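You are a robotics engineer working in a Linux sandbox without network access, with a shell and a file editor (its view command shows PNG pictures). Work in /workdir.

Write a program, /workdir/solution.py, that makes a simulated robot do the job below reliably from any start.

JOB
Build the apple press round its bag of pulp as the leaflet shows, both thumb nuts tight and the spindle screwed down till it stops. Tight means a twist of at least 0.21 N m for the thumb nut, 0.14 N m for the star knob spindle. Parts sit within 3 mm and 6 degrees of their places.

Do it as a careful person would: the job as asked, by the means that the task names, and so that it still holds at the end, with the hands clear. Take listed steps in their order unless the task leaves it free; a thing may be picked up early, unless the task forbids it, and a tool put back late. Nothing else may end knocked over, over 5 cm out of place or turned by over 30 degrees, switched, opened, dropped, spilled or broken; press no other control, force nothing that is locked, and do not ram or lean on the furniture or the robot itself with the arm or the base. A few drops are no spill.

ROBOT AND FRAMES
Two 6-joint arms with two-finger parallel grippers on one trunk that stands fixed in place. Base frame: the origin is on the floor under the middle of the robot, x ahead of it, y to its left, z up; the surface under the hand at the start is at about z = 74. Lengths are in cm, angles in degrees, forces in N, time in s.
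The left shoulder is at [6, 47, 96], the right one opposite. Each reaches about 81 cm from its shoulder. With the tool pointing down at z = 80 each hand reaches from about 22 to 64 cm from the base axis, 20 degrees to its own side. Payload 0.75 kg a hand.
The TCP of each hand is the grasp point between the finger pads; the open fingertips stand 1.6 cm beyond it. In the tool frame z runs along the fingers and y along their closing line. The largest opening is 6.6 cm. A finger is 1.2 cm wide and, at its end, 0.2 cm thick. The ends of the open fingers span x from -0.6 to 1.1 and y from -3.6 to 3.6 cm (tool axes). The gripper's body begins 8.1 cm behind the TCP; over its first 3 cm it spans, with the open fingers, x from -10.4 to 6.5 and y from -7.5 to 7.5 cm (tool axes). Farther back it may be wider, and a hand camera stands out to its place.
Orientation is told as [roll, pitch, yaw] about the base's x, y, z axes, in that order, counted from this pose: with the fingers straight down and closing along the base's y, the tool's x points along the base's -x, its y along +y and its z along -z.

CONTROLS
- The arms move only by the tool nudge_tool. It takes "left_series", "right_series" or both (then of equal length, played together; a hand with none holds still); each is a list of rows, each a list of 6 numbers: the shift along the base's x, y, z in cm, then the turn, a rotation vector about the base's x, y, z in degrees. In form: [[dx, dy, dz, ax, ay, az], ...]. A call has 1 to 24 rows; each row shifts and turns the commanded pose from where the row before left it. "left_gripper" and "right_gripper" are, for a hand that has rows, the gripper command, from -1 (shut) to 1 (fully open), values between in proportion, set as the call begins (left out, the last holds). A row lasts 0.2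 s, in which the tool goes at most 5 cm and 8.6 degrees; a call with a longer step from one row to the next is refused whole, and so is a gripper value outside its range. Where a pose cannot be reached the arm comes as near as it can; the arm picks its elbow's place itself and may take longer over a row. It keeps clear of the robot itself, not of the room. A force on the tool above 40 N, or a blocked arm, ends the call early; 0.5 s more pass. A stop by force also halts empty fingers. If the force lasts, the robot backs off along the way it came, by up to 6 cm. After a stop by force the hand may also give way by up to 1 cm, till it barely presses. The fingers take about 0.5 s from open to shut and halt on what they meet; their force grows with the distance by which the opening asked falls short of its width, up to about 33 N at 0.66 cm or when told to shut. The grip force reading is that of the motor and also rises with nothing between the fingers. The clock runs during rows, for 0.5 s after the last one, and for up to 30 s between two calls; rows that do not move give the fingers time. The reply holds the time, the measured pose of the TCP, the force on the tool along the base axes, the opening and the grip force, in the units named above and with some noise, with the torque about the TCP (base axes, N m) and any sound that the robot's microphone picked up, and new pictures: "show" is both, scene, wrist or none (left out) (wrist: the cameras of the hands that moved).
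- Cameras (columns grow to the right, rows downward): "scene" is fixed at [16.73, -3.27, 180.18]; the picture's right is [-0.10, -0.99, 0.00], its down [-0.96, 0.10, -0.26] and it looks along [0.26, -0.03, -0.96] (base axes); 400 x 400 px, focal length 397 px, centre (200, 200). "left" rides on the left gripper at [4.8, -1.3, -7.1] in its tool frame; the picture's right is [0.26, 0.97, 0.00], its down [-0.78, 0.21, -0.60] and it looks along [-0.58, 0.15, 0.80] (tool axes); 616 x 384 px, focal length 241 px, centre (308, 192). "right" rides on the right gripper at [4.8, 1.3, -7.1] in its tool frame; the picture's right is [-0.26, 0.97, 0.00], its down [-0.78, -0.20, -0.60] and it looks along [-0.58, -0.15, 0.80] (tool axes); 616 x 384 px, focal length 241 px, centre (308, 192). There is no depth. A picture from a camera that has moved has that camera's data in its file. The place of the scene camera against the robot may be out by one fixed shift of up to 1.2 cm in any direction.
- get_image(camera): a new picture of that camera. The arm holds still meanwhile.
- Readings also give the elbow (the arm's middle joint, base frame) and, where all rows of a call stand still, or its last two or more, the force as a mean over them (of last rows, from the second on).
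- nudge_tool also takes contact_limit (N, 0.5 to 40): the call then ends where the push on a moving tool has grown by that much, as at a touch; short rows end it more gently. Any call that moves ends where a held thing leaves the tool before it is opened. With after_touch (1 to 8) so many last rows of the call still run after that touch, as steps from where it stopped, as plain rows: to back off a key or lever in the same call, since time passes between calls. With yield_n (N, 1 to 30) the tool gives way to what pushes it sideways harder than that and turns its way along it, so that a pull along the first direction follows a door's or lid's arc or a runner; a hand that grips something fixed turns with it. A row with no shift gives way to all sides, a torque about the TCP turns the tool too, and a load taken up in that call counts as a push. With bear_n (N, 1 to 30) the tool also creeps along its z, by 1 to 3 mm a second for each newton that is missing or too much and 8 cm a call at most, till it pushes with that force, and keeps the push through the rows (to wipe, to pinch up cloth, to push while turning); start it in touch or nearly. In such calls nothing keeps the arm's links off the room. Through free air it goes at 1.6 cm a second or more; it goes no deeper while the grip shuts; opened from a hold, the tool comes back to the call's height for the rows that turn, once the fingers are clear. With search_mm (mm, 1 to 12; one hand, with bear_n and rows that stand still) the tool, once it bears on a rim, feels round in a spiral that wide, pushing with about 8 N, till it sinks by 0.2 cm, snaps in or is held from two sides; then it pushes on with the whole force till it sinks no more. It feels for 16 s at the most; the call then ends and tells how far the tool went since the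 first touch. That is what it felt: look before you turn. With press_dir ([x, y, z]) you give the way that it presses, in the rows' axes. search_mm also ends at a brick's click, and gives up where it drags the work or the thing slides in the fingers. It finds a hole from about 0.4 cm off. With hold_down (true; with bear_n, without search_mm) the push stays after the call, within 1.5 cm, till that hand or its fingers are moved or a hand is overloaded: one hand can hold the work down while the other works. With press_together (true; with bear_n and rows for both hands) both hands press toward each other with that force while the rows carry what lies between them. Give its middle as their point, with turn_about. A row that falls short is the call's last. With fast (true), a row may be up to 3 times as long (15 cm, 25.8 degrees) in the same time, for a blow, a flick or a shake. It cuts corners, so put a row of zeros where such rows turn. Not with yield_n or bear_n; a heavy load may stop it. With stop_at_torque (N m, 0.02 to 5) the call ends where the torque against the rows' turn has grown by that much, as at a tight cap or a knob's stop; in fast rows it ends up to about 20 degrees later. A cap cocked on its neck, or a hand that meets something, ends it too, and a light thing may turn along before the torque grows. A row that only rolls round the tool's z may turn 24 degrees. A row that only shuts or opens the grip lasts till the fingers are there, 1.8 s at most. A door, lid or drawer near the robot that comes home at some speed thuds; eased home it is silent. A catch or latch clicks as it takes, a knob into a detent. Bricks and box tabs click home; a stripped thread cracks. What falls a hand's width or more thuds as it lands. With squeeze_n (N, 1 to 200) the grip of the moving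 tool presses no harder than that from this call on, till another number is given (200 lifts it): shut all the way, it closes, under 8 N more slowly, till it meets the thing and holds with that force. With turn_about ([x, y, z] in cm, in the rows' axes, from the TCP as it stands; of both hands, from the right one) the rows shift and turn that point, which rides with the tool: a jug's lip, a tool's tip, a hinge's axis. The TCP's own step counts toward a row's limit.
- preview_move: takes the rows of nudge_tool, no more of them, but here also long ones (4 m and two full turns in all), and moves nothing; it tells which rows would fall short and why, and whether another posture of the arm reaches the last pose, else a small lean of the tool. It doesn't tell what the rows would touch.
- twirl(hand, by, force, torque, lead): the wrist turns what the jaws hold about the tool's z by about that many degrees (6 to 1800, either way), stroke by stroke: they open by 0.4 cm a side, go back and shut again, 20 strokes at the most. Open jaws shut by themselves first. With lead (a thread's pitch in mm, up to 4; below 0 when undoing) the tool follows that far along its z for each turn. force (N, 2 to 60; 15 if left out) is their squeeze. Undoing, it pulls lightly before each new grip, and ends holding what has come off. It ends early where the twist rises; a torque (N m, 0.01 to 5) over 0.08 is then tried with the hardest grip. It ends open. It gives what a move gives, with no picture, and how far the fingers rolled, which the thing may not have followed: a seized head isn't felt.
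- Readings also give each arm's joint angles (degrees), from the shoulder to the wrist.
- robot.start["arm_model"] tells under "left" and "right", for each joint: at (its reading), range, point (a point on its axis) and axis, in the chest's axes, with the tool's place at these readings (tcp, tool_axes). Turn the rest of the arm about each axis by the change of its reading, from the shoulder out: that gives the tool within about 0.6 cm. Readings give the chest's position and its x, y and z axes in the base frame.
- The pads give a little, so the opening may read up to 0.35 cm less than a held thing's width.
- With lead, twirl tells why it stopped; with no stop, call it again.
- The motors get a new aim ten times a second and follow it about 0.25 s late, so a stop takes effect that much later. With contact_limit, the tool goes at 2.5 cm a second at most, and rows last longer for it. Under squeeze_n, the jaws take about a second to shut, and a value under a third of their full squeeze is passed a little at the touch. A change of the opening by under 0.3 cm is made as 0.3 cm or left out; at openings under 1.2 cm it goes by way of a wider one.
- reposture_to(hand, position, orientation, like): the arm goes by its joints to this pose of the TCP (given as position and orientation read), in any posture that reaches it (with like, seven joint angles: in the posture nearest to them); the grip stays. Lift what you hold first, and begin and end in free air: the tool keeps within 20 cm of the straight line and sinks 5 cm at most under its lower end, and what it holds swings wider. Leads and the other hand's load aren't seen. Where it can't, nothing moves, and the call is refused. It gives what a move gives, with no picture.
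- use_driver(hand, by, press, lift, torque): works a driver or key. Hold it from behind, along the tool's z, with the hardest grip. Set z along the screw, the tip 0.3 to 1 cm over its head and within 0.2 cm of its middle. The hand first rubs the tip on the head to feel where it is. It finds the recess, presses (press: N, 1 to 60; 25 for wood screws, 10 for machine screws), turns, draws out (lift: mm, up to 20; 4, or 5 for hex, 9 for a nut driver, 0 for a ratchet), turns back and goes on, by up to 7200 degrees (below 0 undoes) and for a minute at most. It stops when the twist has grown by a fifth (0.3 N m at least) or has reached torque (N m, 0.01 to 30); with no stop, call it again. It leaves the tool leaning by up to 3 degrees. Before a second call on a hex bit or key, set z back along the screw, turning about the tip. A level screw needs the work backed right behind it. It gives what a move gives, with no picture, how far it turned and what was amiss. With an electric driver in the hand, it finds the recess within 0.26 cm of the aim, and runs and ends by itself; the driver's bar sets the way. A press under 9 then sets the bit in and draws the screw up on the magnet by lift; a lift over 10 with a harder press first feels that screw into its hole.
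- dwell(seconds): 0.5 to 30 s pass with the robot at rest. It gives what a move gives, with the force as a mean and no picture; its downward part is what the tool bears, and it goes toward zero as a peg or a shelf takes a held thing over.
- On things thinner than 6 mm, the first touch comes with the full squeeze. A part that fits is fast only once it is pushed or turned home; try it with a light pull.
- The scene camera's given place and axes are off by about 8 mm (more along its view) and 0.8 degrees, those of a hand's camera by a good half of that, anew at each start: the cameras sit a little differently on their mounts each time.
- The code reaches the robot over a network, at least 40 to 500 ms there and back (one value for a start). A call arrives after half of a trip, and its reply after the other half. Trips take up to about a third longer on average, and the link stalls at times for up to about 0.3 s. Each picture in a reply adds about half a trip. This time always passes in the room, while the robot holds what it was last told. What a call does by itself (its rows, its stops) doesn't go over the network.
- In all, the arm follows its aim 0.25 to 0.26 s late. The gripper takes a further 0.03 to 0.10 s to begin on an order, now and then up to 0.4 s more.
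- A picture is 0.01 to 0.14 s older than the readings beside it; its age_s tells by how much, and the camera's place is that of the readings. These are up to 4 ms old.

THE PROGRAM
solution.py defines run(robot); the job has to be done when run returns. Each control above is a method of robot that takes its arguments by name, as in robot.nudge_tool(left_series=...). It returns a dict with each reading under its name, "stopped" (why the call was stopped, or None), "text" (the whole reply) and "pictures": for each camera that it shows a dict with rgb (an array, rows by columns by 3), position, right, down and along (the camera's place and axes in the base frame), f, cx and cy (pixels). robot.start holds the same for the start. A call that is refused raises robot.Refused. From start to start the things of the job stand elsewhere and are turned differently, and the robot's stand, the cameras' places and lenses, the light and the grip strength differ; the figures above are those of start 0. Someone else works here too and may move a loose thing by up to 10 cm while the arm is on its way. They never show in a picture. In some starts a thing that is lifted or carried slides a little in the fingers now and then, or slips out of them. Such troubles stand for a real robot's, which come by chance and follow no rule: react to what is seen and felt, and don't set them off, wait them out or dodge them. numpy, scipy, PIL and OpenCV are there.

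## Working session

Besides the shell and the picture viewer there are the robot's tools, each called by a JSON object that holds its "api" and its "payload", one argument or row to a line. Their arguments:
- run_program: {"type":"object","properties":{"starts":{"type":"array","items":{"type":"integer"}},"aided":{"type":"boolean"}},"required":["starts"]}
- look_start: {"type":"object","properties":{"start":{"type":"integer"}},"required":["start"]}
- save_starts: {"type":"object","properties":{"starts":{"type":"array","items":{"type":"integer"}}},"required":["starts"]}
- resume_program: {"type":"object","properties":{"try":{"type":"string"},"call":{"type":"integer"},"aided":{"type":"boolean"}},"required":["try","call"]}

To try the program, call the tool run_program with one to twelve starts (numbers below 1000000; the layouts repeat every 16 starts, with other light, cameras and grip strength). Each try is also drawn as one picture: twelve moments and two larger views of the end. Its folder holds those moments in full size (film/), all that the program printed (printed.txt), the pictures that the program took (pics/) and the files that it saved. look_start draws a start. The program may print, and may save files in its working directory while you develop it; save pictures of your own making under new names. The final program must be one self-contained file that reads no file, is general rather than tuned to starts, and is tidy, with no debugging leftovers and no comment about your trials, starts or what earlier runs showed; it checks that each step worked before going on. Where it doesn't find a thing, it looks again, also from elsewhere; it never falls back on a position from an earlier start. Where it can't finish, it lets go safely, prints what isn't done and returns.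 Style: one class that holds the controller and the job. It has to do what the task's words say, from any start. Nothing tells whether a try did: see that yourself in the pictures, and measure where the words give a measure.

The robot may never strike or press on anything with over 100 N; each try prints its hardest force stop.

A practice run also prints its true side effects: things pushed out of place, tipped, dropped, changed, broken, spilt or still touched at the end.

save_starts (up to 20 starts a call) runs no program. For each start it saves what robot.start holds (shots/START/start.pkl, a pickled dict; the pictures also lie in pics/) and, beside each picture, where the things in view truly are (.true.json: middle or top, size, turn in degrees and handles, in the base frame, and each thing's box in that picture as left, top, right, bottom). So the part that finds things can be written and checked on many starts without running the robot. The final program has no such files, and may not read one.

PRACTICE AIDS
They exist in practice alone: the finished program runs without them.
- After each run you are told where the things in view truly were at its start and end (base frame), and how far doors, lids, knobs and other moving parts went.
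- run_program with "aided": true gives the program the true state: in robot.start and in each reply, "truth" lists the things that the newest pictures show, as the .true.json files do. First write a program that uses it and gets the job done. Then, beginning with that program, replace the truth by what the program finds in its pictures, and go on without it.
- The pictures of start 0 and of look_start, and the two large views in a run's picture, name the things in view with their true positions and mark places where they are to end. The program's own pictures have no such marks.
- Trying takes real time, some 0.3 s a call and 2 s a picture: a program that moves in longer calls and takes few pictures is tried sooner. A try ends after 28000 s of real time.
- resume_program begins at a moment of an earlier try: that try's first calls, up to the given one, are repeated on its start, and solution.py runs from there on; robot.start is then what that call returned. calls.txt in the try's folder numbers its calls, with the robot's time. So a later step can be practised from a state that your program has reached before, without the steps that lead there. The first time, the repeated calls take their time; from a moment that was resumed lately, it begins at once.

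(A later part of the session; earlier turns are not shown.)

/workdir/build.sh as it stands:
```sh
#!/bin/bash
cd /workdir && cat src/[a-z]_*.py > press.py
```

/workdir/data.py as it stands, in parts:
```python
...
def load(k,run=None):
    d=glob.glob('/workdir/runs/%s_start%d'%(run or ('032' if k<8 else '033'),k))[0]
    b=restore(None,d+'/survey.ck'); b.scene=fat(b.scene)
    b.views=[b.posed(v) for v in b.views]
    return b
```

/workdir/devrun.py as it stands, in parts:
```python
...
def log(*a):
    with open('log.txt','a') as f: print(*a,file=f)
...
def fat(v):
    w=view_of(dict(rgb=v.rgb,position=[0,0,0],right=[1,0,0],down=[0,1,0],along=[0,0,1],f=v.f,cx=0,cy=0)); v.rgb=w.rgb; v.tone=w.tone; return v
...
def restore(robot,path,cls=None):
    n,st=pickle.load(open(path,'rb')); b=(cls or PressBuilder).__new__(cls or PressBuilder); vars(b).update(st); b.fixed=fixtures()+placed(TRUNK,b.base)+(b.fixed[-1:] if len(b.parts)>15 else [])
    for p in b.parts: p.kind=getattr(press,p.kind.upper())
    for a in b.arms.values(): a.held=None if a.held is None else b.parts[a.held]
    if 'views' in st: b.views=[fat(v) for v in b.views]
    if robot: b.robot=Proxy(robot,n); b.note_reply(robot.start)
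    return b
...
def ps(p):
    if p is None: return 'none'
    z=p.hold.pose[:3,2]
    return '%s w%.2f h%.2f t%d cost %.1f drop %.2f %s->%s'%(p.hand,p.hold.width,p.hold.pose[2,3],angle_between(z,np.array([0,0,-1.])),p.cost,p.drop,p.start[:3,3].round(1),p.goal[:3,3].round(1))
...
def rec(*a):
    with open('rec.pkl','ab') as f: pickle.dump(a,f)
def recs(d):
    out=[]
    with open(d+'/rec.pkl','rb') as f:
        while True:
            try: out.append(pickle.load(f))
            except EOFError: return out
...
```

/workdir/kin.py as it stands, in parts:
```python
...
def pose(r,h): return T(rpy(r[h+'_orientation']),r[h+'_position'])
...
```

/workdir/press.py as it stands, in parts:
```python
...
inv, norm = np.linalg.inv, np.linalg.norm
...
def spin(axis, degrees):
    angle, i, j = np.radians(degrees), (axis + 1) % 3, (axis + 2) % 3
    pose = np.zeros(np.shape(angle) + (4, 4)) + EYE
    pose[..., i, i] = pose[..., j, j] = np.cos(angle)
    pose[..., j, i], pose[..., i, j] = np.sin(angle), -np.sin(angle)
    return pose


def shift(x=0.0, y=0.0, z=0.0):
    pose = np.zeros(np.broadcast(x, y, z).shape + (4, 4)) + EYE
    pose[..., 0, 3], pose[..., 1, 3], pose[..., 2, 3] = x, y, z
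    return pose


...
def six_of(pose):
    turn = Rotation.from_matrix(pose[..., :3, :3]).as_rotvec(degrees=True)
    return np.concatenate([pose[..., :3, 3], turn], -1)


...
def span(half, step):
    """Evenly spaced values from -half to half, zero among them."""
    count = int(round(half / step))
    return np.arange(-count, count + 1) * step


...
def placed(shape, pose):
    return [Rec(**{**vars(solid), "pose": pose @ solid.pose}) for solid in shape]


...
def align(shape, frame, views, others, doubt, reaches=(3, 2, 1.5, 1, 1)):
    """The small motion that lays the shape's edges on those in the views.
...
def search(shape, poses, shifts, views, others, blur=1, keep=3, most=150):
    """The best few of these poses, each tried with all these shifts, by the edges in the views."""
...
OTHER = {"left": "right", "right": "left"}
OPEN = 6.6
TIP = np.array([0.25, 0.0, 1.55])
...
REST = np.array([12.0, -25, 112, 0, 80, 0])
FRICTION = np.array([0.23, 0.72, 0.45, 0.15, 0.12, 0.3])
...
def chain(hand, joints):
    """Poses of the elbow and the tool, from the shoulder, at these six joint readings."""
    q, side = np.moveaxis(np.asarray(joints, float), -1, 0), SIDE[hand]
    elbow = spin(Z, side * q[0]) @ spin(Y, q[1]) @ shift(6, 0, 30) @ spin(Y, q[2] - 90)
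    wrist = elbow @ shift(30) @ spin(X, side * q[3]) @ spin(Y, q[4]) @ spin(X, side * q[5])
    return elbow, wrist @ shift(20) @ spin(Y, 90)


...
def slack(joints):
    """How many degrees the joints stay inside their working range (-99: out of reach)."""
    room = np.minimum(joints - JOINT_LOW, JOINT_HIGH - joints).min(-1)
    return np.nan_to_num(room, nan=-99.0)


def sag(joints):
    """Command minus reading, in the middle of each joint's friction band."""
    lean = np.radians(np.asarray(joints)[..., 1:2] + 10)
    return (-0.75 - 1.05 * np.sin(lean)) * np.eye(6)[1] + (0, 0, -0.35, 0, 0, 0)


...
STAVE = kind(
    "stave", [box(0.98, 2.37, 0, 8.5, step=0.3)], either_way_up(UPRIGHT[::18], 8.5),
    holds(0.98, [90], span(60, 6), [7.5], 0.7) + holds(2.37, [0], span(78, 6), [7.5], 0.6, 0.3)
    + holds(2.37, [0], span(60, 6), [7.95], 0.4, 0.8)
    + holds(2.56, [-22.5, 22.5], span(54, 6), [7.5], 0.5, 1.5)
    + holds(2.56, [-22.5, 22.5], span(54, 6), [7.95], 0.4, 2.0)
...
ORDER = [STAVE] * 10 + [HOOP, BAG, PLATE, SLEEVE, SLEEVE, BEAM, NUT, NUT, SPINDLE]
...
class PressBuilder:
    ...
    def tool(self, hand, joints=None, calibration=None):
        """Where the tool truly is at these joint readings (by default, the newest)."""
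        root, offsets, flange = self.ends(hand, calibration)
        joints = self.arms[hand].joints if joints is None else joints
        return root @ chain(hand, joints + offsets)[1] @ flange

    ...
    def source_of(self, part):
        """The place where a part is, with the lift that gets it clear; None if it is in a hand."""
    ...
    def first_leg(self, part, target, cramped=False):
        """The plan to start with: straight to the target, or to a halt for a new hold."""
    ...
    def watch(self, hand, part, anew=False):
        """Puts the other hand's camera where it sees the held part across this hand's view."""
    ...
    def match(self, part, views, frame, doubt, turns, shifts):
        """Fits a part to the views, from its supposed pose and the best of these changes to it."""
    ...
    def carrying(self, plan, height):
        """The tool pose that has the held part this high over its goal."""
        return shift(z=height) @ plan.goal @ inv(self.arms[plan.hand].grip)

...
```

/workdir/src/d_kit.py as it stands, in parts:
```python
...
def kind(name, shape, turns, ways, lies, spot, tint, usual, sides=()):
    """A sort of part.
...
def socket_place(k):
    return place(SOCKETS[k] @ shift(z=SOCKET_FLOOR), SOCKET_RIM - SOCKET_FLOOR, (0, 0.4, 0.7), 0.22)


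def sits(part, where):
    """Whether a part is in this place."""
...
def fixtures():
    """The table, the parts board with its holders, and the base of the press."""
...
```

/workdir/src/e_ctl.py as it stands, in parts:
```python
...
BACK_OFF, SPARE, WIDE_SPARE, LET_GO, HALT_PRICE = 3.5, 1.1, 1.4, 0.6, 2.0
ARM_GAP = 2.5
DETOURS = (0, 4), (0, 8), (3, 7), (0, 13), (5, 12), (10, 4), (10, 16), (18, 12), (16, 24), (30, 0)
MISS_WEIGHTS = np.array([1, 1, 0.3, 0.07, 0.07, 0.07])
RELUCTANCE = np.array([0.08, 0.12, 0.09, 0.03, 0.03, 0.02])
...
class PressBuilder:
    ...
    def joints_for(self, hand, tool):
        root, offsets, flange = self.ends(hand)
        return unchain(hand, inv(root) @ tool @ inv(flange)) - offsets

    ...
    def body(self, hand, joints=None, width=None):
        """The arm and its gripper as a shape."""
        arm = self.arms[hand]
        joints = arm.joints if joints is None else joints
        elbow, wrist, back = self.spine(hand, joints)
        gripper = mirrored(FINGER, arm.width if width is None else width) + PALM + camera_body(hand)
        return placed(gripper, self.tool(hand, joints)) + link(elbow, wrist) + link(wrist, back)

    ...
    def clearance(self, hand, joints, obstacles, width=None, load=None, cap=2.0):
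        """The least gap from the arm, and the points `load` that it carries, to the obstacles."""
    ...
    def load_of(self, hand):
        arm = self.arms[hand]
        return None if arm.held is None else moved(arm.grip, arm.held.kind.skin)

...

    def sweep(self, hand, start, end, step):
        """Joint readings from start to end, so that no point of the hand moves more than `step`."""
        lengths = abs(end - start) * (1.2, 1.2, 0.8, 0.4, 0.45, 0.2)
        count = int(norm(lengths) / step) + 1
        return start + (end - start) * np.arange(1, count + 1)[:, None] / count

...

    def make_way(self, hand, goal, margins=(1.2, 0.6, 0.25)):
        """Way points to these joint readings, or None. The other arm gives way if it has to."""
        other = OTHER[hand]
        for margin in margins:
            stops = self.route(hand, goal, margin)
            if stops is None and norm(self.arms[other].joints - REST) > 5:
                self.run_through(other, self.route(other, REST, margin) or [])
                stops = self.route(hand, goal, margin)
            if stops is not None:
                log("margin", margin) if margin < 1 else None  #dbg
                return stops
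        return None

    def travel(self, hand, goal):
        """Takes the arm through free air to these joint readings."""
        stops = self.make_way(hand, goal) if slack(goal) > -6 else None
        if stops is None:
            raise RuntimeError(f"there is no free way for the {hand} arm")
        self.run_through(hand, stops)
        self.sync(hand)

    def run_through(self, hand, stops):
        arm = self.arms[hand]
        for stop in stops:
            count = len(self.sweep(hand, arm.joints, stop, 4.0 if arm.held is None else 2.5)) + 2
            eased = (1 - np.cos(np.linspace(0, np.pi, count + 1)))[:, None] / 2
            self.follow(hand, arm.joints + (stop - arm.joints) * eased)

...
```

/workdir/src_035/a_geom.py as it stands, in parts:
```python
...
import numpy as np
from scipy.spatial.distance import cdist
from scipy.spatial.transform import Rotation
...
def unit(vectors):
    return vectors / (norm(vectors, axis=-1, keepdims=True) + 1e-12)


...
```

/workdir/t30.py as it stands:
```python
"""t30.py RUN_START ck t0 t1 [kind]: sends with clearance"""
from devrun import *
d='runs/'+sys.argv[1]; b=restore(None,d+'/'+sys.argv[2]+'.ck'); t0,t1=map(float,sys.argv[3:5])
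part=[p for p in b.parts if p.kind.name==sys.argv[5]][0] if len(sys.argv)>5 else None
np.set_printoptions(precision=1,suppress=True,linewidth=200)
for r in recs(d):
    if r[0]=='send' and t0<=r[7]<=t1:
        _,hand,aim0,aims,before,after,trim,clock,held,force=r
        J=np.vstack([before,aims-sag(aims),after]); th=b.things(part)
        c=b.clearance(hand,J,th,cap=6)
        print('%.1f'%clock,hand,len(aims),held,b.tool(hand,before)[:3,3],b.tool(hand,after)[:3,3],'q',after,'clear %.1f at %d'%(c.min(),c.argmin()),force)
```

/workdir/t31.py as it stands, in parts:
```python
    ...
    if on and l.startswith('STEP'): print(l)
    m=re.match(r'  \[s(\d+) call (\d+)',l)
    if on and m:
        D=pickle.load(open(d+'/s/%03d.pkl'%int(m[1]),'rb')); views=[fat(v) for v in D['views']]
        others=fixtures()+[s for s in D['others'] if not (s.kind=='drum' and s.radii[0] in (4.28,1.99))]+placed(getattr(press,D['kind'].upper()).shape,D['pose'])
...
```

```bash
cd /workdir; export OMP_NUM_THREADS=1 OPENBLAS_NUM_THREADS=1; cat > t33.py <<'E'
from devrun import *
import glob,re
R={}
for d in sorted(glob.glob('runs/040_*'))+sorted(glob.glob('runs/036_*')):
    if not os.path.exists(d+'/rec.pkl'): continue
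    T=[(float(m[2]),m[1]) for m in re.finditer(r'CHECKPOINT (\w+) \d+ cpu \d+ clock ([\d.]+)',open(d+'/log.txt').read())]
    for r in recs(d):
        if r[0]!='send': continue
        _,hand,aim0,aims,before,after,trim,clock,held,force=r
        k=sum(t<clock for t,_ in T)-1
        if k<0 or k>18 or len(aims)<5: continue
        name=ORDER[k].name if held else 'none'
        if chain(hand,after)[1][2,3]<-14: continue
        way=np.sign(aims[-1]-aims[-3]); big=abs(aims[-1]-before)>1.5
        res=aims[-1]-sag(after)-after-FRICTION*np.sign(aims[-1]-aims[-2])
        Jz=(chain(hand,after+np.eye(6)*.1)[1][:,2,3]-chain(hand,after)[1][2,3])/.1*57.3/100
        R.setdefault(name,[]).append((res,Jz,big))
np.set_printoptions(precision=2,suppress=True)
for n,v in R.items():
    res,Jz,big=map(np.array,zip(*v)); out=[]
    for j in 1,2,3,4:
        m=big[:,j]; c=(res[m,j]*Jz[m,j]).sum()/(Jz[m,j]**2).sum(); out.append('q%d c %.2f mean %.2f sd %.2f->%.2f'%(j,c,res[m,j].mean(),np.sqrt((res[m,j]**2).mean()),(res[m,j]-c*Jz[m,j]).std()))
    print('%8s'%n,len(v),' | '.join(out))
E
python t33.py
```

```text
    none 3336 q1 c -0.52 mean 0.30 sd 0.39->0.28 | q2 c 0.91 mean -0.31 sd 0.49->0.38 | q3 c 2.51 mean 0.04 sd 0.32->0.23 | q4 c 0.35 mean 0.08 sd 0.33->0.31
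   stave 1032 q1 c -0.35 mean 0.21 sd 0.30->0.22 | q2 c 0.67 mean -0.23 sd 0.41->0.34 | q3 c 2.01 mean -0.06 sd 0.31->0.27 | q4 c 1.87 mean -0.08 sd 0.29->0.26
    hoop 65 q1 c -0.14 mean 0.10 sd 0.29->0.28 | q2 c 0.84 mean -0.26 sd 0.51->0.45 | q3 c 1.88 mean 0.08 sd 0.18->0.15 | q4 c 3.52 mean -0.05 sd 0.32->0.29
     bag 75 q1 c 0.31 mean -0.15 sd 0.35->0.30 | q2 c 1.20 mean -0.42 sd 0.55->0.37 | q3 c 5.71 mean -0.15 sd 0.35->0.15 | q4 c 4.39 mean -0.20 sd 0.44->0.34
   plate 59 q1 c -0.18 mean 0.11 sd 0.20->0.17 | q2 c 0.84 mean -0.28 sd 0.37->0.24 | q3 c 4.24 mean 0.12 sd 0.26->0.20 | q4 c 3.34 mean -0.17 sd 0.32->0.24
  sleeve 108 q1 c -0.37 mean 0.22 sd 0.31->0.22 | q2 c 0.66 mean -0.24 sd 0.39->0.31 | q3 c 2.68 mean -0.04 sd 0.34->0.28 | q4 c 2.48 mean -0.16 sd 0.35->0.29
    beam 45 q1 c 1.08 mean -0.63 sd 0.71->0.33 | q2 c 1.09 mean -0.37 sd 0.57->0.44 | q3 c 7.27 mean 0.63 sd 0.66->0.17 | q4 c 4.48 mean -0.17 sd 0.35->0.30
     nut 76 q1 c -0.15 mean 0.10 sd 0.24->0.22 | q2 c 0.49 mean -0.18 sd 0.44->0.40 | q3 c 3.01 mean -0.11 sd 0.26->0.21 | q4 c 3.38 mean -0.19 sd 0.40->0.31
 spindle 37 q1 c -0.23 mean 0.15 sd 0.38->0.36 | q2 c 0.85 mean -0.31 sd 0.43->0.30 | q3 c 3.24 mean 0.02 sd 0.46->0.26 | q4 c 2.39 mean 0.01 sd 0.29->0.23
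```

```bash
cd /workdir; export OMP_NUM_THREADS=1 OPENBLAS_NUM_THREADS=1; sed -n 268,282p runs/040_start36/calls.txt; python t30.py 040_start36 step1 470 520 | tail -22 | cut -c1-160; grep -n "left the tool" runs/04[0]*/log.txt runs/03[56]*/log.txt | cut -c1-220
```

```text
268 462.8 s nudge_tool
269 468.4 s nudge_tool
270 470.3 s nudge_tool
271 473.9 s nudge_tool
272 475.9 s nudge_tool
273 479.2 s nudge_tool
274 482.5 s nudge_tool
275 484.8 s nudge_tool
276 486.0 s dwell
277 491.9 s nudge_tool
278 493.6 s nudge_tool
279 494.5 s reposture_to
280 494.7 s get_image
281 497.0 s nudge_tool
282 502.1 s nudge_tool
470.3 right 30 False [ 5.6 -3.3 23. ] [-20.8 -38.4  34. ] q [ 11.8 -25.5 112.2   0.   80.2  -0.2] clear 4.5 at 0 [4.6 2.5 4.3]
473.9 left 12 True [ 7.5 27.8 12. ] [ 2.8 29.9 23.5] q [ 38.6  22.5  91.8 -65.9  54.  -82.7] clear 2.3 at 0 [ 6.5 -3.8 -2.1]
475.9 left 6 True [ 2.8 29.9 23.5] [-0.1 31.6 24.2] q [ 39.3  16.5  99.9 -67.1  53.7 -79.8] clear 6.0 at 0 [ 5.2 -4.4 -1.7]
479.2 left 13 True [-0.1 31.6 24.2] [-6.  38.3 31.4] q [ 36.1  -4.1 112.3 -61.7  55.  -91.1] clear 6.0 at 0 [ 4.4 -4.9 -0.4]
482.5 left 13 True [-6.  38.3 31.4] [-16.3  37.   35.9] q [ 51.7 -18.7 118.  -58.7  72.6 -89.6] clear 6.0 at 0 [ 3.6 -2.6  1.6]
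493.6 left 15 False [-14.8  34.6  35.1] [-18.2  36.5  11.5] q [ 31.2   0.2 135.6 -20.   30.9  39.9] clear 4.8 at 15 [ 0.4 -1.6  1.3]
497.0 left 5 False [-18.1  36.6  11.4] [-18.2  36.5  15.6] q [ 31.1  -5.9 132.6 -16.9  39.3  36.2] clear 5.3 at 0 [ 0.1 -0.7 -4.3]
502.1 left 18 False [-18.2  36.5  15.6] [-4.5 31.5 12.2] q [ 27.7  30.2  85.5 -10.7  67.1 -70.5] clear 1.7 at 14 [-7.4  2.5  0. ]
510.5 left 18 False [-4.6 31.5 12.1] [-10.2  46.7  14.2] q [ -13.2   17.   114.2   41.7   66.5 -123.2] clear 1.1 at 5 [ 4.7  0.7 -2. ]
runs/040_start36/log.txt:156:  ! 275 nudge_tool stopped in row 6 (left hand): the held thing left the tool; the commanded p {'heard': 'thud, thud'}
runs/040_start36/log.txt:157:TROUBLE the left arm stopped short: stopped in row 6 (left hand): the held thing left the tool; the commanded pose is now the measured one
runs/035_start2/log.txt:727:  ! 1290 nudge_tool stopped in row 19 (right hand): the held thing left the tool; the commanded pose is now the measured one {'stopped in row 19 (right hand)': 'the held thing left the tool; t
runs/035_start2/log.txt:728:TROUBLE the right arm stopped short: stopped in row 19 (right hand): the held thing left the tool; the commanded pose is now the measured one
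runs/035_start6/log.txt:282:  ! 511 nudge_tool stopped in row 8 (right hand): the held thing left the tool; the commanded pose is now the measured one {'stopped in row 8 (right hand)': 'the held thing left the tool; the 
runs/035_start6/log.txt:283:TROUBLE the right arm stopped short: stopped in row 8 (right hand): the held thing left the tool; the commanded pose is now the measured one
runs/036_start17/log.txt:319:  ! 522 nudge_tool stopped in row 13 (right hand): the held thing left the tool; the commanded {}
runs/036_start17/log.txt:320:TROUBLE the right arm stopped short: stopped in row 13 (right hand): the held thing left the tool; the commanded pose is now the measured one
runs/036_start17/log.txt:600:  ! 1102 nudge_tool stopped in row 7 (right hand): the held thing left the tool; the commanded  {}
runs/036_start17/log.txt:601:TROUBLE the right arm stopped short: stopped in row 7 (right hand): the held thing left the tool; the commanded pose is now the measured one
runs/036_start19/log.txt:676:  ! 1206 nudge_tool stopped in row 19 (right hand): the held thing left the tool; the commanded {}
runs/036_start19/log.txt:688:  ! 1223 nudge_tool stopped in row 21 (right hand): the held thing left the tool; the commanded {}
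runs/036_start19/log.txt:696:  ! 1239 nudge_tool stopped in row 18 (right hand): the held thing left the tool; the commanded {}
runs/036_start19/log.txt:698:  ! 1247 nudge_tool stopped in row 17 (right hand): the held thing left the tool; the commanded {}
runs/036_start19/log.txt:700:  ! 1254 nudge_tool stopped in row 18 (right hand): the held thing left the tool; the commanded {}
runs/036_start19/log.txt:706:  ! 1262 nudge_tool stopped in row 17 (right hand): the held thing left the tool; the commanded {}
runs/036_start19/log.txt:708:  ! 1270 nudge_tool stopped in row 18 (right hand): the held thing left the tool; the commanded {}
runs/036_start19/log.txt:710:  ! 1278 nudge_tool stopped in row 18 (right hand): the held thing left the tool; the commanded {}
runs/036_start25/log.txt:430:  ! 698 nudge_tool stopped in row 2 (right hand): the held thing left the tool; the commanded  {}
runs/036_start25/log.txt:431:TROUBLE the right arm stopped short: stopped in row 2 (right hand): the held thing left the tool; the commanded pose is now the measured one
```

```bash
cd /workdir; export OMP_NUM_THREADS=1 OPENBLAS_NUM_THREADS=1; grep -v "^  fix" runs/040_start43/log.txt | awk '/STEP 0/{f=1} f' | grep -v "^at\|^lift\|^watch" | cut -c1-120 | head -120; tail -25 runs/040_start43/log.txt | grep -v "^  fix"| cut -c1-150
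```

```text
STEP 0 stave
MOVE stave left w2.37 h8.45 t30 cost 10.0 drop 0.00 [ 8.5 34.   0.8]->[-5.   1.6  3.5]
part [ 0.02  0.02  0.01 -0.2   0.15  0.99] 0.87 91
  [s10 call 91]
grip [ 0.02  0.09 -0.15  0.51 -0.77  0.29] 0.82 197
  [s11 call 109]
enter [0. 0. 0.] [0. 0. 0.] [-0.26  0.09 -0.57] [ 3.3 -2.6  8.1]
  push [-0.09  0.04  0.19] [ 1.4 -0.9  2.6]
grip [-0.01  0.02  0.03 -0.63  1.71 -1.22] 0.82 158
  [s12 call 117]
seat [-0.06  0.04  0.14] [ 1.6 -2.1  1.8]
part [-0.04  0.04 -0.01 -0.02 -0.04  1.51] 0.84 184
  [s13 call 121]
MOVE stave left w2.37 h7.76 t60 cost 6.0 drop 0.00 [-5.1  1.7  3.5]->[ 5.  -1.6  3.5]
part [ 0.03  0.09  0.    0.44  0.15 -0.18] 0.8 93
  [s14 call 127]
grip [-1.16 -0.17  0.49 -1.12  1.11  0.13] 0.75 122
  [s15 call 140]
TROUBLE the stave has slid in the fingers
MOVE stave left w2.40 h9.09 t58 cost 3.6 drop 0.00 [ 5.  -1.6  3.5]->[ 5.  -1.6  3.5]
grip [ 0.01 -0.02 -0.01 -0.06 -0.46 -0.2 ] 0.69 144
  [s16 call 147]
enter [0. 0. 0.] [0. 0. 0.] [-0.05 -0.28 -0.08] [ 0.9 -1.8  2.4]
grip [-0.02  0.02  0.02 -0.2   0.21 -0.48] 0.75 116
  [s17 call 154]
seat [ 0.18 -0.01  0.15] [-2.1  4.8  1.5]
part [-0.03  0.1  -0.02  0.42 -0.04  0.29] 0.82 185
  [s18 call 158]
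CHECKPOINT step0 158 cpu 55 clock 282.6
STEP 1 stave
MOVE stave left w2.37 h8.45 t30 cost 10.0 drop 0.00 [ 8.5 28.2  0.8]->[-5.   1.6  3.5]
part [-0.04 -0.01  0.02 -0.02  0.2   0.82] 0.87 92
  [s19 call 165]
grip [ 0.04  0.05 -0.1  -0.97 -0.98 -1.56] 0.83 197
  [s20 call 180]
enter [0. 0. 0.] [0. 0. 0.] [ 0.04  0.01 -0.08] [ 0.3 -2.9  3.1]
grip [-0.03  0.06  0.03  0.07  0.52 -0.72] 0.81 150
  [s21 call 188]
seat [ 0.01 -0.02 -0.04] [ 0.4 -2.   2.8]
part [ 0.02 -0.04 -0.04 -0.15 -0.41 -1.41] 0.86 178
  [s22 call 192]
MOVE stave right w2.56 h8.97 t42 cost 6.2 drop 0.70 [-5.   1.6  3.5]->[5.  1.6 3.5]
part [ 0.06  0.02 -0.02  0.11 -0.25 -1.07] 0.86 92
  [s23 call 201]
grip [-0.16 -0.05  0.14  0.56 -0.58  1.63] 0.82 172
  [s24 call 215]
enter [0. 0. 0.] [0. 0. 0.] [ 0.03  0.11 -0.03] [0.6 0.5 2.5]
grip [ 0.03  0.02 -0.03 -0.02 -1.28 -0.21] 0.81 160
  [s25 call 220]
seat [-0.01 -0.06  0.64] [0.6 0.5 2.5]
part [ 0.03 -0.05 -0.04 -0.08  0.05 -1.33] 0.83 174
  [s26 call 224]
CHECKPOINT step1 224 cpu 64 clock 385.8
STEP 2 stave
MOVE stave left w2.37 h8.91 t48 cost 12.8 drop 0.40 [ 8.5 22.4  0.8]->[ 3.1 -4.3  3.5]
part [0.06 0.05 0.01 0.   0.06 1.03] 0.85 88
  [s27 call 231]
grip [ 0.05 -0.13 -0.14  0.54 -0.5   0.81] 0.78 178
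  [s28 call 256]
enter [0. 0. 0.] [0. 0. 0.] [ 0.07  0.03 -0.05] [0.6 0.4 1.6]
grip [-0.02  0.02  0.05 -0.21  0.45 -0.43] 0.8 161
  [s29 call 264]
seat [-0.03  0.01  0.34] [ 0.5 -0.9  3.2]
part [-0.02 -0.04 -0.03 -0.59 -0.38  0.78] 0.8 180
  [s30 call 268]
CHECKPOINT step2 268 cpu 69 clock 459.9
STEP 3 stave
MOVE stave left w2.56 h8.53 t30 cost 13.6 drop 0.00 [ 8.5 16.6  0.8]->[-5.   1.6  3.5]
part [ 0.03  0.01 -0.01  0.02 -0.15  0.22] 0.83 89
  [s31 call 274]
grip [-0.04  0.07 -0.11  0.93 -0.54  0.97] 0.8 197
  [s32 call 292]
enter [0. 0. 0.] [0. 0. 0.] [ 0.08 -0.03  0.11] [-0.1 -0.5  1.1]
grip [-0.01  0.03  0.02  0.41 -0.46  0.55] 0.81 153
  [s33 call 300]
seat [ 0.05 -0.03 -0.05] [ 1.3 -0.9  3.9]
part [ 0.07 -0.07 -0.06 -0.07 -0.35  0.39] 0.84 184
  [s34 call 304]
MOVE stave right w2.37 h9.03 t36 cost 8.6 drop 0.70 [-5.   1.6  3.4]->[3.1 4.3 3.5]
part [-0.05  0.02  0.02 -0.08  0.    0.05] 0.87 71
  [s35 call 312]
grip [-0.13  0.02  0.07 -0.38 -0.08  0.04] 0.81 189
  [s36 call 328]
enter [0. 0. 0.] [0. 0. 0.] [-0.02 -0.04 -0.17] [-0.2  0.   2.2]
grip [-0.02 -0.03  0.05 -0.34  0.53 -0.25] 0.87 157
  [s37 call 336]
seat [-0.11 -0.04  0.69] [-2.3 -1.4  1.3]
part [-0.05 -0.04 -0.02 -0.12 -0.05 -0.36] 0.86 182
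  [s38 call 340]
CHECKPOINT step3 340 cpu 78 clock 561.0
STEP 4 stave
MOVE stave left w2.37 h9.10 t24 cost 5.8 drop 0.00 [ 0.  34.   0.8]->[-3.1  4.3  3.5]
part [-0.    0.01  0.01  0.11  0.02  0.85] 0.88 90
  [s39 call 344]
grip [ 0.01 -0.07 -0.11 -0.78 -0.47 -0.92] 0.8 186
  [s40 call 362]
enter [0. 0. 0.] [0. 0. 0.] [-0.09  0.22 -0.55] [-0.6 -0.4  4.4]
  push [-0.07  0.17  0.12] [ 2.9 -2.8  3. ]
grip [-0.05  0.02  0.01  0.02  1.7  -1.04] 0.82 149
  [s41 call 369]
seat [-0.03  0.05  0.11] [ 0.1 -1.6  2.6]
part [-0.02  0.02 -0.05 -0.02  0.15  1.02] 0.86 182
  [s42 call 373]
MOVE stave right w0.98 h8.33 t36 cost 1.6 drop 0.00 [-3.1  4.3  3.5]->[-0.  -5.3  3.5]
part [-0.04  0.02  0.   -0.04  0.12 -0.81] 0.81 93
  [s43 call 380]
grip [-0.08 -0.02  0.07 -0.44 -0.98  0.08] 0.89 195
  [s44 call 399]
enter [0. 0. 0.] [0. 0. 0.] [ 0.01  0.02 -0.02] [0.7 0.7 2.9]
grip [-0.01 -0.   -0.02  0.06 -0.68 -0.04] 0.86 157
  [s45 call 405]
seat [-0.02 -0.01  0.03] [1.7 1.9 2. ]
part [ 0.01  0.03 -0.04 -0.08 -0.28  1.81] 0.88 176
  [s46 call 409]
CHECKPOINT step4 409 cpu 84 clock 662.0
STEP 5 stave
MOVE stave left w0.98 h7.96 t42 cost 2.6 drop 0.00 [ 0.  28.2  0.8]->[0.  5.3 3.5]
part [-0.02 -0.03  0.   -0.01  0.   -0.01] 0.9 87
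  [s47 call 414]
grip [ 0.03 -0.07 -0.07  0.57  0.99  1.24] 0.88 100
review 0.84 246 [ 0.37 -0.15 -0.02]
review 0.84 289 [ 0.01 -0.05 -0.04]
review 0.88 236 [-0.04 -0.   -0.04]
review 0.82 252 [-0.07 -0.01 -0.04]
review 0.83 230 [-0.03  0.01 -0.05]
review 0.88 191 [-0.06 -0.02 -0.04]
review 0.85 191 [-0.09 -0.   -0.05]
review 0.88 201 [ 0.03 -0.   -0.04]
review 0.86 153 [-0.04  0.06 -0.04]
review 0.88 206 [-0.06  0.02 -0.04]
TROUBLE neither hand can take the stave to its place
TROUBLE neither hand can take the stave to its place
TROUBLE neither hand can take the stave to its place
TROUBLE neither hand can take the stave to its place
TROUBLE neither hand can take the stave to its place
TROUBLE neither hand can take the stave to its place
TROUBLE neither hand can take the stave to its place
TROUBLE neither hand can take the stave to its place
TROUBLE neither hand can take the stave to its place
TROUBLE neither hand can take the stave to its place
TROUBLE neither hand can take the stave to its place
TROUBLE neither hand can take the stave to its place
GIVE UP the stave won't go into its place
END calls 690 wall 832 cpu 174
```

```bash
cd /workdir; export OMP_NUM_THREADS=1 OPENBLAS_NUM_THREADS=1; cat > t34.py <<'E'
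"""t34.py RUN_START socket : that stave's pose in all stored views"""
from devrun import *
import glob,re
d='runs/'+sys.argv[1]; L=open(d+'/log.txt').read().split('\n'); on=False; T=socket_place(int(sys.argv[2])).pose
for i,l in enumerate(L):
    if l.startswith('CHECKPOINT step0'): on=True
    if on and l.startswith(('STEP','MOVE')): print(l[:100])
    m=re.match(r'  \[s(\d+) call (\d+)',l)
    if on and m:
        D=pickle.load(open(d+'/s/%03d.pkl'%int(m[1]),'rb')); views=[fat(v) for v in D['views']]
        others=fixtures()+[s for s in D['others'] if norm((s.pose-T)[:3,3])>1]+placed(getattr(press,D['kind'].upper()).shape,D['pose'])
        st=search(STAVE.shape,T@spin(Y,span(10,1)),np.zeros((1,3)),views,others,1,3)
        fs=[]
        for s in st+[T]:
            f=align(placed(STAVE.shape,s),s,views,others,[.1,.1,.1,2,3,2],(2,1.5,1,1,1)); f.pose=f.change@s; fs.append(f)
        f=max(fs,key=lambda f:f.share)
        if f.count>50 and f.share>.65: print('  s',m[1],'call',m[2],six_of(inv(T)@f.pose),round(f.share,2),f.count,L[i-1][:5])
E
python t34.py 040_start43 7
```

```text
STEP 1 stave
MOVE stave left w2.37 h8.45 t30 cost 10.0 drop 0.00 [ 8.5 28.2  0.8]->[-5.   1.6  3.5]
  s 20 call 180 [-0.01 -0.02 -0.03 -0.45  0.01 -1.28] 0.81 116 grip 
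  s 21 call 188 [-0.02 -0.   -0.03 -0.05  0.05 -0.74] 0.83 146 grip 
  s 22 call 192 [-0.01 -0.   -0.03 -0.08  0.   -1.06] 0.84 160 part 
MOVE stave right w2.56 h8.97 t42 cost 6.2 drop 0.70 [-5.   1.6  3.5]->[5.  1.6 3.5]
  s 23 call 201 [-0.    0.01  0.01  0.33 -1.75  1.81] 0.77 78 part 
  s 24 call 215 [ 0.04  0.06 -0.13 -0.03  0.37 -0.39] 0.78 96 grip 
  s 25 call 220 [ 0.04  0.   -0.08 -0.27 -0.    0.44] 0.68 100 grip 
  s 26 call 224 [ 0.05  0.01 -0.1  -0.32  0.15 -0.25] 0.81 129 part 
STEP 2 stave
MOVE stave left w2.37 h8.91 t48 cost 12.8 drop 0.40 [ 8.5 22.4  0.8]->[ 3.1 -4.3  3.5]
  s 28 call 256 [ 0.04  0.02 -0.06 -0.18 -0.36 -0.06] 0.86 168 grip 
  s 29 call 264 [ 0.01  0.04 -0.02 -0.07 -0.21  0.3 ] 0.88 160 grip 
  s 30 call 268 [-0.05 -0.02  0.   -0.16  6.27  0.19] 0.83 184 part 
STEP 3 stave
MOVE stave left w2.56 h8.53 t30 cost 13.6 drop 0.00 [ 8.5 16.6  0.8]->[-5.   1.6  3.5]
  s 33 call 300 [-0.03 -0.03 -0.02  0.02  6.73  0.82] 0.8 51 grip 
  s 34 call 304 [-0.   -0.04 -0.   -0.26  6.38 -0.17] 0.82 109 part 
MOVE stave right w2.37 h9.03 t36 cost 8.6 drop 0.70 [-5.   1.6  3.4]->[3.1 4.3 3.5]
  s 35 call 312 [-0.02 -0.02  0.01 -0.23  5.5   1.09] 0.85 81 part 
  s 36 call 328 [-0.02 -0.04 -0.02  0.13  6.42  2.42] 0.78 102 grip 
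  s 37 call 336 [ 0.02 -0.03 -0.03  0.24  6.51  2.63] 0.78 118 grip 
  s 38 call 340 [-0.02 -0.06  0.01 -0.    6.1  -0.26] 0.8 120 part 
STEP 4 stave
MOVE stave left w2.37 h9.10 t24 cost 5.8 drop 0.00 [ 0.  34.   0.8]->[-3.1  4.3  3.5]
  s 40 call 362 [-0.02 -0.02 -0.    0.33  6.34  0.7 ] 0.86 85 grip 
  s 41 call 369 [-0.04 -0.03  0.    0.13  6.52  0.36] 0.87 96 grip 
  s 42 call 373 [-0.04 -0.05 -0.    0.11  6.61  0.76] 0.84 143 part 
MOVE stave right w0.98 h8.33 t36 cost 1.6 drop 0.00 [-3.1  4.3  3.5]->[-0.  -5.3  3.5]
  s 43 call 380 [ 0.02  0.02 -0.05  0.25  6.82  0.33] 0.85 79 part 
  s 44 call 399 [-0.04 -0.02  0.04  0.19  6.04 -0.77] 0.85 103 grip 
  s 45 call 405 [-0.03 -0.01  0.05  0.03  5.93  0.23] 0.78 89 grip 
  s 46 call 409 [-0.05 -0.01  0.02  0.45  6.21 -0.06] 0.8 95 part 
STEP 5 stave
MOVE stave left w0.98 h7.96 t42 cost 2.6 drop 0.00 [ 0.  28.2  0.8]->[0.  5.3 3.5]
  s 48 call 437 [-0.07  0.02  0.01  0.27  6.38  1.03] 0.83 122 grip 
  s 49 call 445 [-0.04  0.01  0.    0.16  6.1   1.  ] 0.81 116 grip 
  s 50 call 452 [-0.04  0.01 -0.02  0.36  6.48  0.83] 0.83 146 grip 
  s 51 call 460 [-0.01 -0.   -0.04  0.28  6.39  0.62] 0.81 144 grip 
  s 52 call 468 [-0.07 -0.    0.01  0.1   6.38  1.11] 0.81 115 grip 
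  s 53 call 476 [-0.04 -0.    0.01 -0.01  6.01  1.42] 0.79 113 grip 
MOVE stave left w1.00 h8.05 t38 cost 1.2 drop 0.00 [0.  5.3 3.5]->[0.  5.3 3.5]
  s 54 call 491 [-0.01 -0.   -0.02  0.34  6.28  0.73] 0.84 146 grip 
  s 55 call 511 [-0.09  0.01  0.    0.24  6.55  0.95] 0.81 114 grip 
  s 56 call 523 [-0.03  0.02  0.01  0.1   5.93  1.28] 0.81 118 grip 
  s 57 call 527 [-0.08 -0.02  0.   -0.01  6.51 -0.4 ] 0.81 131 part 
STEP 6 stave
MOVE stave left w0.98 h8.25 t48 cost 2.8 drop 0.00 [ 0.  22.4  0.8]->[-3.1 -4.3  3.5]
  s 59 call 551 [-0.06 -0.01 -0.04  0.54  5.89  1.39] 0.75 97 grip 
  s 60 call 559 [-0.   -0.02  0.    0.59  5.27  2.43] 0.8 65 grip 
  s 61 call 563 [-0.02 -0.05  0.    0.15  5.74  0.99] 0.79 71 part 
STEP 7 stave
MOVE stave left w2.37 h9.03 t36 cost 4.6 drop 0.40 [ 0.  16.6  0.8]->[-3.1  4.3  3.5]
  s 65 call 595 [-0.01 -0.03  0.04 -0.2   5.6   1.49] 0.8 97 part 
STEP 8 stave
MOVE stave left w0.98 h8.36 t30 cost 3.3 drop 0.00 [-8.5 34.   0.8]->[-5.  -1.6  3.5]
  s 67 call 613 [-0.01 -0.07  0.02 -0.21  5.76  0.15] 0.78 94 grip 
  s 68 call 621 [-0.   -0.05  0.   -0.29  5.89 -0.47] 0.78 59 grip 
  s 69 call 625 [-0.02 -0.03  0.02 -0.04  6.   -0.17] 0.85 95 part 
STEP 9 stave
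MOVE stave left w2.37 h9.07 t30 cost 4.8 drop 0.40 [-8.5 28.2  0.8]->[-5.   1.6  3.5]
  s 71 call 645 [ 0.03 -0.06  0.02 -0.41  5.61  0.07] 0.81 63 grip 
  s 72 call 655 [ 0.02 -0.04  0.02 -0.02  5.55 -0.51] 0.82 63 grip 
  s 73 call 659 [ 0.01 -0.04  0.02 -0.12  5.72 -0.36] 0.86 84 part 
STEP 10 hoop
```

```bash
cd /workdir; export OMP_NUM_THREADS=1 OPENBLAS_NUM_THREADS=1; cat > t35.py <<'E'
from devrun import *
import glob,re
np.set_printoptions(precision=0,suppress=True,linewidth=200)
tot=0
for d in sorted(glob.glob('runs/%s_*'%sys.argv[1])):
    b=restore(None,d+'/stock.ck')
    T=[(float(m[2]),m[1]) for m in re.finditer(r'CHECKPOINT (\w+) \d+ cpu \d+ clock ([\d.]+)',open(d+'/log.txt').read())]
    cur={}; out=[]
    for r in recs(d):
        if r[0]!='send': continue
        _,hand,aim0,aims,before,after,trim,clock,held,force=r
        k=sum(t<clock for t,_ in T)-1
        if held: cur.setdefault(hand,[]).append((b.tool(hand,np.vstack([before,aims]))@shift(*TIP))[:,:3,3])
        elif hand in cur:
            P=np.vstack(cur.pop(hand)); tot+=1
            if P[:,2].max()>25 or P[:,0].min()<min(P[0,0],P[-1,0],-10)-1: out.append('%s z%.0f x%.0f L%.0f'%(ORDER[min(k,18)].name,P[:,2].max(),P[:,0].min(),norm(np.diff(P,axis=0),axis=1).sum()))
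    print(d,out)
print(tot)
E
python t35.py 040
```

```text
runs/040_start33 ['stave z34 x0 L140', 'stave z25 x3 L66', 'stave z30 x-6 L95', 'stave z25 x-4 L74', 'stave z26 x-6 L77', 'stave z26 x-15 L91', 'hoop z28 x-19 L173', 'bag z33 x-12 L159', 'sleeve z27 x-14 L62', 'sleeve z27 x-0 L106', 'beam z27 x-0 L122', 'nut z26 x-15 L63', 'nut z29 x-14 L108', 'spindle z33 x-0 L111']
runs/040_start35 ['stave z26 x-7 L103', 'stave z26 x-8 L79', 'stave z27 x-5 L73', 'stave z26 x-5 L82', 'stave z26 x-3 L105', 'stave z27 x-8 L98', 'stave z25 x-8 L139', 'stave z28 x-15 L107', 'hoop z27 x-17 L90', 'bag z30 x-11 L164', 'sleeve z28 x-0 L83', 'sleeve z28 x-15 L75', 'beam z26 x-0 L111', 'nut z26 x-15 L73', 'nut z26 x-18 L79', 'spindle z34 x-0 L108']
runs/040_start36 ['stave z29 x-5 L68', 'stave z36 x-15 L56']
runs/040_start37 ['stave z27 x-8 L88', 'stave z28 x-10 L100', 'stave z27 x-9 L105', 'stave z26 x-16 L86', 'stave z27 x-16 L92', 'hoop z26 x-9 L100', 'bag z29 x-11 L156', 'sleeve z28 x0 L76', 'sleeve z27 x-13 L82', 'beam z27 x-0 L126', 'nut z25 x-16 L99', 'nut z35 x-19 L120', 'spindle z38 x-4 L98']
runs/040_start38 ['stave z30 x-6 L99', 'stave z25 x-4 L77', 'stave z26 x-6 L77', 'stave z18 x-21 L97', 'stave z26 x-15 L93', 'hoop z28 x-17 L118', 'bag z33 x-7 L155', 'sleeve z26 x-16 L76', 'sleeve z35 x-8 L114', 'beam z30 x-2 L127', 'nut z26 x-15 L72', 'nut z28 x-19 L102', 'spindle z29 x-0 L79']
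runs/040_start39 ['stave z26 x-8 L91', 'stave z26 x-8 L87', 'stave z28 x-5 L85', 'stave z26 x-3 L92', 'stave z27 x-9 L106', 'stave z27 x-15 L112', 'hoop z28 x-18 L83', 'bag z29 x-11 L137', 'sleeve z28 x-14 L78', 'sleeve z27 x-19 L61', 'beam z26 x-0 L122', 'nut z26 x-15 L74', 'nut z26 x-17 L84', 'spindle z34 x-0 L105']
runs/040_start42 ['stave z29 x-5 L62', 'stave z36 x-15 L146', 'stave z27 x-8 L92', 'stave z26 x-3 L79', 'stave z26 x-6 L83', 'stave z25 x-9 L83', 'stave z19 x-16 L215', 'hoop z28 x-16 L121', 'bag z33 x-9 L172', 'sleeve z27 x-15 L62', 'sleeve z27 x-20 L95', 'beam z27 x-0 L240', 'nut z27 x-15 L71', 'nut z27 x-15 L90', 'spindle z33 x-0 L99']
runs/040_start43 ['stave z29 x-5 L54', 'stave z33 x-10 L128', 'stave z26 x-5 L86', 'stave z26 x-3 L240', 'stave z26 x-6 L92', 'stave z25 x-9 L86', 'stave z18 x-11 L62']
runs/040_start45 ['stave z26 x-8 L82', 'stave z27 x-5 L85', 'stave z26 x-8 L90', 'stave z28 x-9 L102', 'stave z25 x-16 L80', 'stave z27 x-16 L67', 'hoop z29 x-10 L88', 'bag z30 x-16 L164', 'sleeve z31 x-19 L96', 'sleeve z26 x-20 L69', 'beam z27 x-0 L124', 'nut z26 x-15 L64', 'nut z26 x-14 L80', 'spindle z35 x-0 L98']
runs/040_start47 ['stave z26 x-8 L113', 'stave z26 x-8 L91', 'stave z28 x-5 L110', 'stave z26 x-3 L87', 'stave z25 x-9 L95', 'stave z27 x-15 L109', 'hoop z28 x-18 L101', 'bag z29 x-6 L150', 'sleeve z28 x-0 L76', 'sleeve z27 x-13 L59', 'beam z27 x-0 L112', 'nut z26 x-15 L77', 'nut z16 x-22 L109', 'nut z25 x-14 L54', 'spindle z33 x-1 L88']
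209
```

```bash
cd /workdir; export OMP_NUM_THREADS=1 OPENBLAS_NUM_THREADS=1; cp -r src src_040; python - <<'E'
import re
s=open('src/e_ctl.py').read()
old=s[s.index("    def sweep(self"):s.index("    def make_way(self")]
new='''    def sweep(self, start, end, step):
        """Joint readings from start to end, so that no point of the hand moves more than `step`."""
        count = int(norm((end - start) * LEVERS) / step) + 1
        return start + (end - start) * np.arange(1, count + 1)[:, None] / count

    def way_points(self, hand, start, goal):
        """Joint readings to choose from: above and behind the direct way, most of them at its ends."""
        chance = np.random.default_rng(0)
        part = chance.uniform(-0.9, 1.9, (260, 1)).clip(0, 1)
        tools = self.tool(hand, start + part * (goal - start))
        back = unit((self.ends(hand)[0] - tools)[:, :3, 3] * (1, 1, 0))
        draw, rise, aside = chance.uniform(size=(3, len(part), 1)) ** 2 * chance.uniform(4, 26, part.shape)
        steps = back * draw + (0, 0, 1) * (rise + 1) + aside * chance.normal(0, (0.6, 0.6, 0), back.shape)
        stops = self.joints_for(hand, shift(*steps.T) @ tools)
        return np.vstack([REST, stops[slack(stops) > -3]])

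    def route(self, hand, goal, margin=1.2):
        """Way points to these joint readings that keep clear of everything, or None.

        The way is short, and with a part in the hand it stays low and away from the table's edge.
        """
        arm = self.arms[hand]
        things, other, load = self.things(arm.held), self.body(OTHER[hand]), self.load_of(hand)

        def gaps(joints):
            return np.array([self.clearance(hand, joints, things, load=load, cap=margin),
                             self.clearance(hand, joints, other, load=load, cap=margin + ARM_GAP) - ARM_GAP])

        ends = np.array([arm.joints, goal])
        tools, at_ends = self.tool(hand, ends), gaps(ends).clip(None, margin) - 0.15
        if at_ends[1, 1] < 0:
            return None

        def free(joints):
            away = cdist(self.tool(hand, joints)[:, :3, 3], tools[:, :3, 3])
            need = np.minimum((at_ends[:, None] + 0.15 * away).min(2), margin - 0.1)
            return (gaps(joints) >= need).all(0)

        def clear(start, end):
            path = self.sweep(start, end, 1.5)
            return all(free(path[k::4]).all() for k in range(min(4, len(path))))

        if clear(*ends):
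            return [goal]
        stops = self.way_points(hand, *ends)
        stops = np.vstack([ends] + [some[free(some)] for some in np.array_split(stops, len(stops) // 30 + 1)])
        x, _, z = self.tool(hand, stops)[:, :3, 3].T
        toll = 3 + (arm.held is not None) * (z.clip(20, None) - x.clip(None, -10) - 30)
        costs, known = cdist(stops * LEVERS, stops * LEVERS) + toll + toll[:, None], set()
        costs[0, 1] = costs[1, 0] = np.inf
        for _ in range(300):
            onward, way = dijkstra(costs, indices=1, return_predecessors=True)[1], [0]
            while way[-1] != 1:
                way.append(onward[way[-1]])
                if way[-1] < 0:
                    return None
            for a, b in zip(way, way[1:]):
                if (a, b) not in known and not clear(stops[a], stops[b]):
                    costs[a, b] = costs[b, a] = np.inf
                    costs[[a, b]] += 1.5
                    break
                known.add((a, b))
            else:
                return list(stops[way[1:]])
        return None

'''
s=s.replace(old,new).replace("self.sweep(hand, arm.joints, stop,","self.sweep(arm.joints, stop,")
s=s.replace("DETOURS = (0, 4), (0, 8), (3, 7), (0, 13), (5, 12), (10, 4), (10, 16), (18, 12), (16, 24), (30, 0)\n","LEVERS = np.array([1.2, 1.2, 0.8, 0.4, 0.45, 0.2])\n")
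open('src/e_ctl.py','w').write(s)
s=open('src/a_geom.py').read()
s=s.replace("from scipy.spatial.distance","from scipy.sparse.csgraph import dijkstra\nfrom scipy.spatial.distance")
open('src/a_geom.py','w').write(s)
E
./build.sh; cat src_040/[a-z]_*.py > press_old.py
cat > t36.py <<'E'
"""kinematic dry run comparing planners"""
from devrun import *
import press_old
press.log=lambda *a: None
ST=[]
class Sim(PressBuilder):
    def run_through(s,hand,stops):
        for st in stops: s.arms[hand].joints=np.array(st)
    def sync(s,hand): pass
    def set_opening(s,hand,w,**k): s.arms[hand].width=w
    def route(s,hand,goal,margin=1.2):
        t=time.time(); r=PressBuilder.route(s,hand,goal,margin); t1=time.time()
        if COMPARE and (r is None or len(r)>1):
            s.sweep=lambda *a: PressBuilder.sweep(s,*a[1:]); o=press_old.PressBuilder.route(s,hand,goal,margin); del s.sweep; t2=time.time()
            def m(r):
                if r is None: return (np.nan,)*3
                J=np.array([s.arms[hand].joints]+list(r)); return norm(np.diff(J,axis=0)*LEVERS,axis=1).sum(),len(r),s.tool(hand,J)[:,2,3].max()
            ST.append((s.arms[hand].held is not None,margin,t1-t,t2-t1,*m(r),*m(o)))
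        return r
def dry(b,verbose=False):
    for i,(part,target) in enumerate(b.steps()):
        if part.pose is None: part.pose=target.pose; continue
        for _ in range(4):
            plan=b.first_leg(part,target); hand=plan.hand; arm=b.arms[hand]
            if verbose: print(i,part.kind.name,ps(plan))
            part.pose,rise=plan.start,b.source_of(part).rise; tool=part.pose@plan.hold.pose
            try:
                b.set_opening(hand,min(plan.hold.width+plan.spare,OPEN)); b.travel(hand,b.joints_for(hand,tool@shift(z=-BACK_OFF)))
                arm.held,arm.grip,arm.width=part,inv(plan.hold.pose),plan.hold.width; arm.joints=b.joints_for(hand,shift(z=rise)@tool)
                b.travel(hand,b.joints_for(hand,b.carrying(plan,plan.target.rise))); b.watch(hand,part)
                arm.joints=b.joints_for(hand,b.carrying(plan,plan.drop)@shift(z=-BACK_OFF)); arm.width+=LET_GO
            except RuntimeError as e: print('  FAIL',i,part.kind.name,e); arm.joints=REST.copy()
            arm.held=None; part.pose=plan.goal
            if sits(part,target): break
if __name__=='__main__':
    COMPARE=True
    for k in sys.argv[1:]:
        b=restore(None,'runs/040_start%s/stock.ck'%k,Sim); dry(b)
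    S=np.array(ST); np.set_printoptions(precision=2,suppress=True,linewidth=200)
    for held in 0,1:
        T=S[S[:,0]==held]; ok=~np.isnan(T).any(1)
        print('held',held,len(T),'fail new',np.isnan(T[:,4]).sum(),'old',np.isnan(T[:,7]).sum(),'only new fails',(np.isnan(T[:,4])&~np.isnan(T[:,7])).sum(),'time',T[:,2:4].mean(0),T[:,2:4].max(0),'new',T[ok,4:7].mean(0),T[ok,4:7].max(0),'old',T[ok,7:].mean(0),T[ok,7:].max(0))
E
(python t36.py 36 37 33 > o1.txt 2>&1 & python t36.py 43 38 42 > o2.txt 2>&1; wait); cat o1.txt o2.txt
```

```text
  FAIL 4 stave there is no free way for the left arm
  FAIL 10 hoop there is no free way for the right arm
held 0 88 fail new 13 old 13 only new fails 0 time [0.6  0.09] [2.79 0.34] new [79.21  2.07 23.09] [157.23   3.    33.96] old [91.75  2.51 25.93] [223.73   3.    37.93]
held 1 119 fail new 53 old 27 only new fails 26 time [1.72 0.21] [5.29 1.99] new [63.34  2.48 19.43] [117.97   3.    27.22] old [82.22  2.74 24.48] [194.28   4.    37.33]
  FAIL 10 hoop there is no free way for the right arm
  FAIL 4 stave there is no free way for the left arm
  FAIL 10 hoop there is no free way for the right arm
  FAIL 10 hoop there is no free way for the right arm
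held 0 77 fail new 9 old 9 only new fails 0 time [0.65 0.1 ] [3.27 0.29] new [78.53  2.1  21.75] [154.08   3.    33.93] old [91.33  2.44 24.88] [161.15   3.    40.05]
held 1 117 fail new 54 old 26 only new fails 28 time [1.7  0.25] [4.78 3.72] new [61.31  2.41 19.64] [110.68   3.    26.82] old [78.09  2.78 24.39] [243.81   7.    34.78]
```

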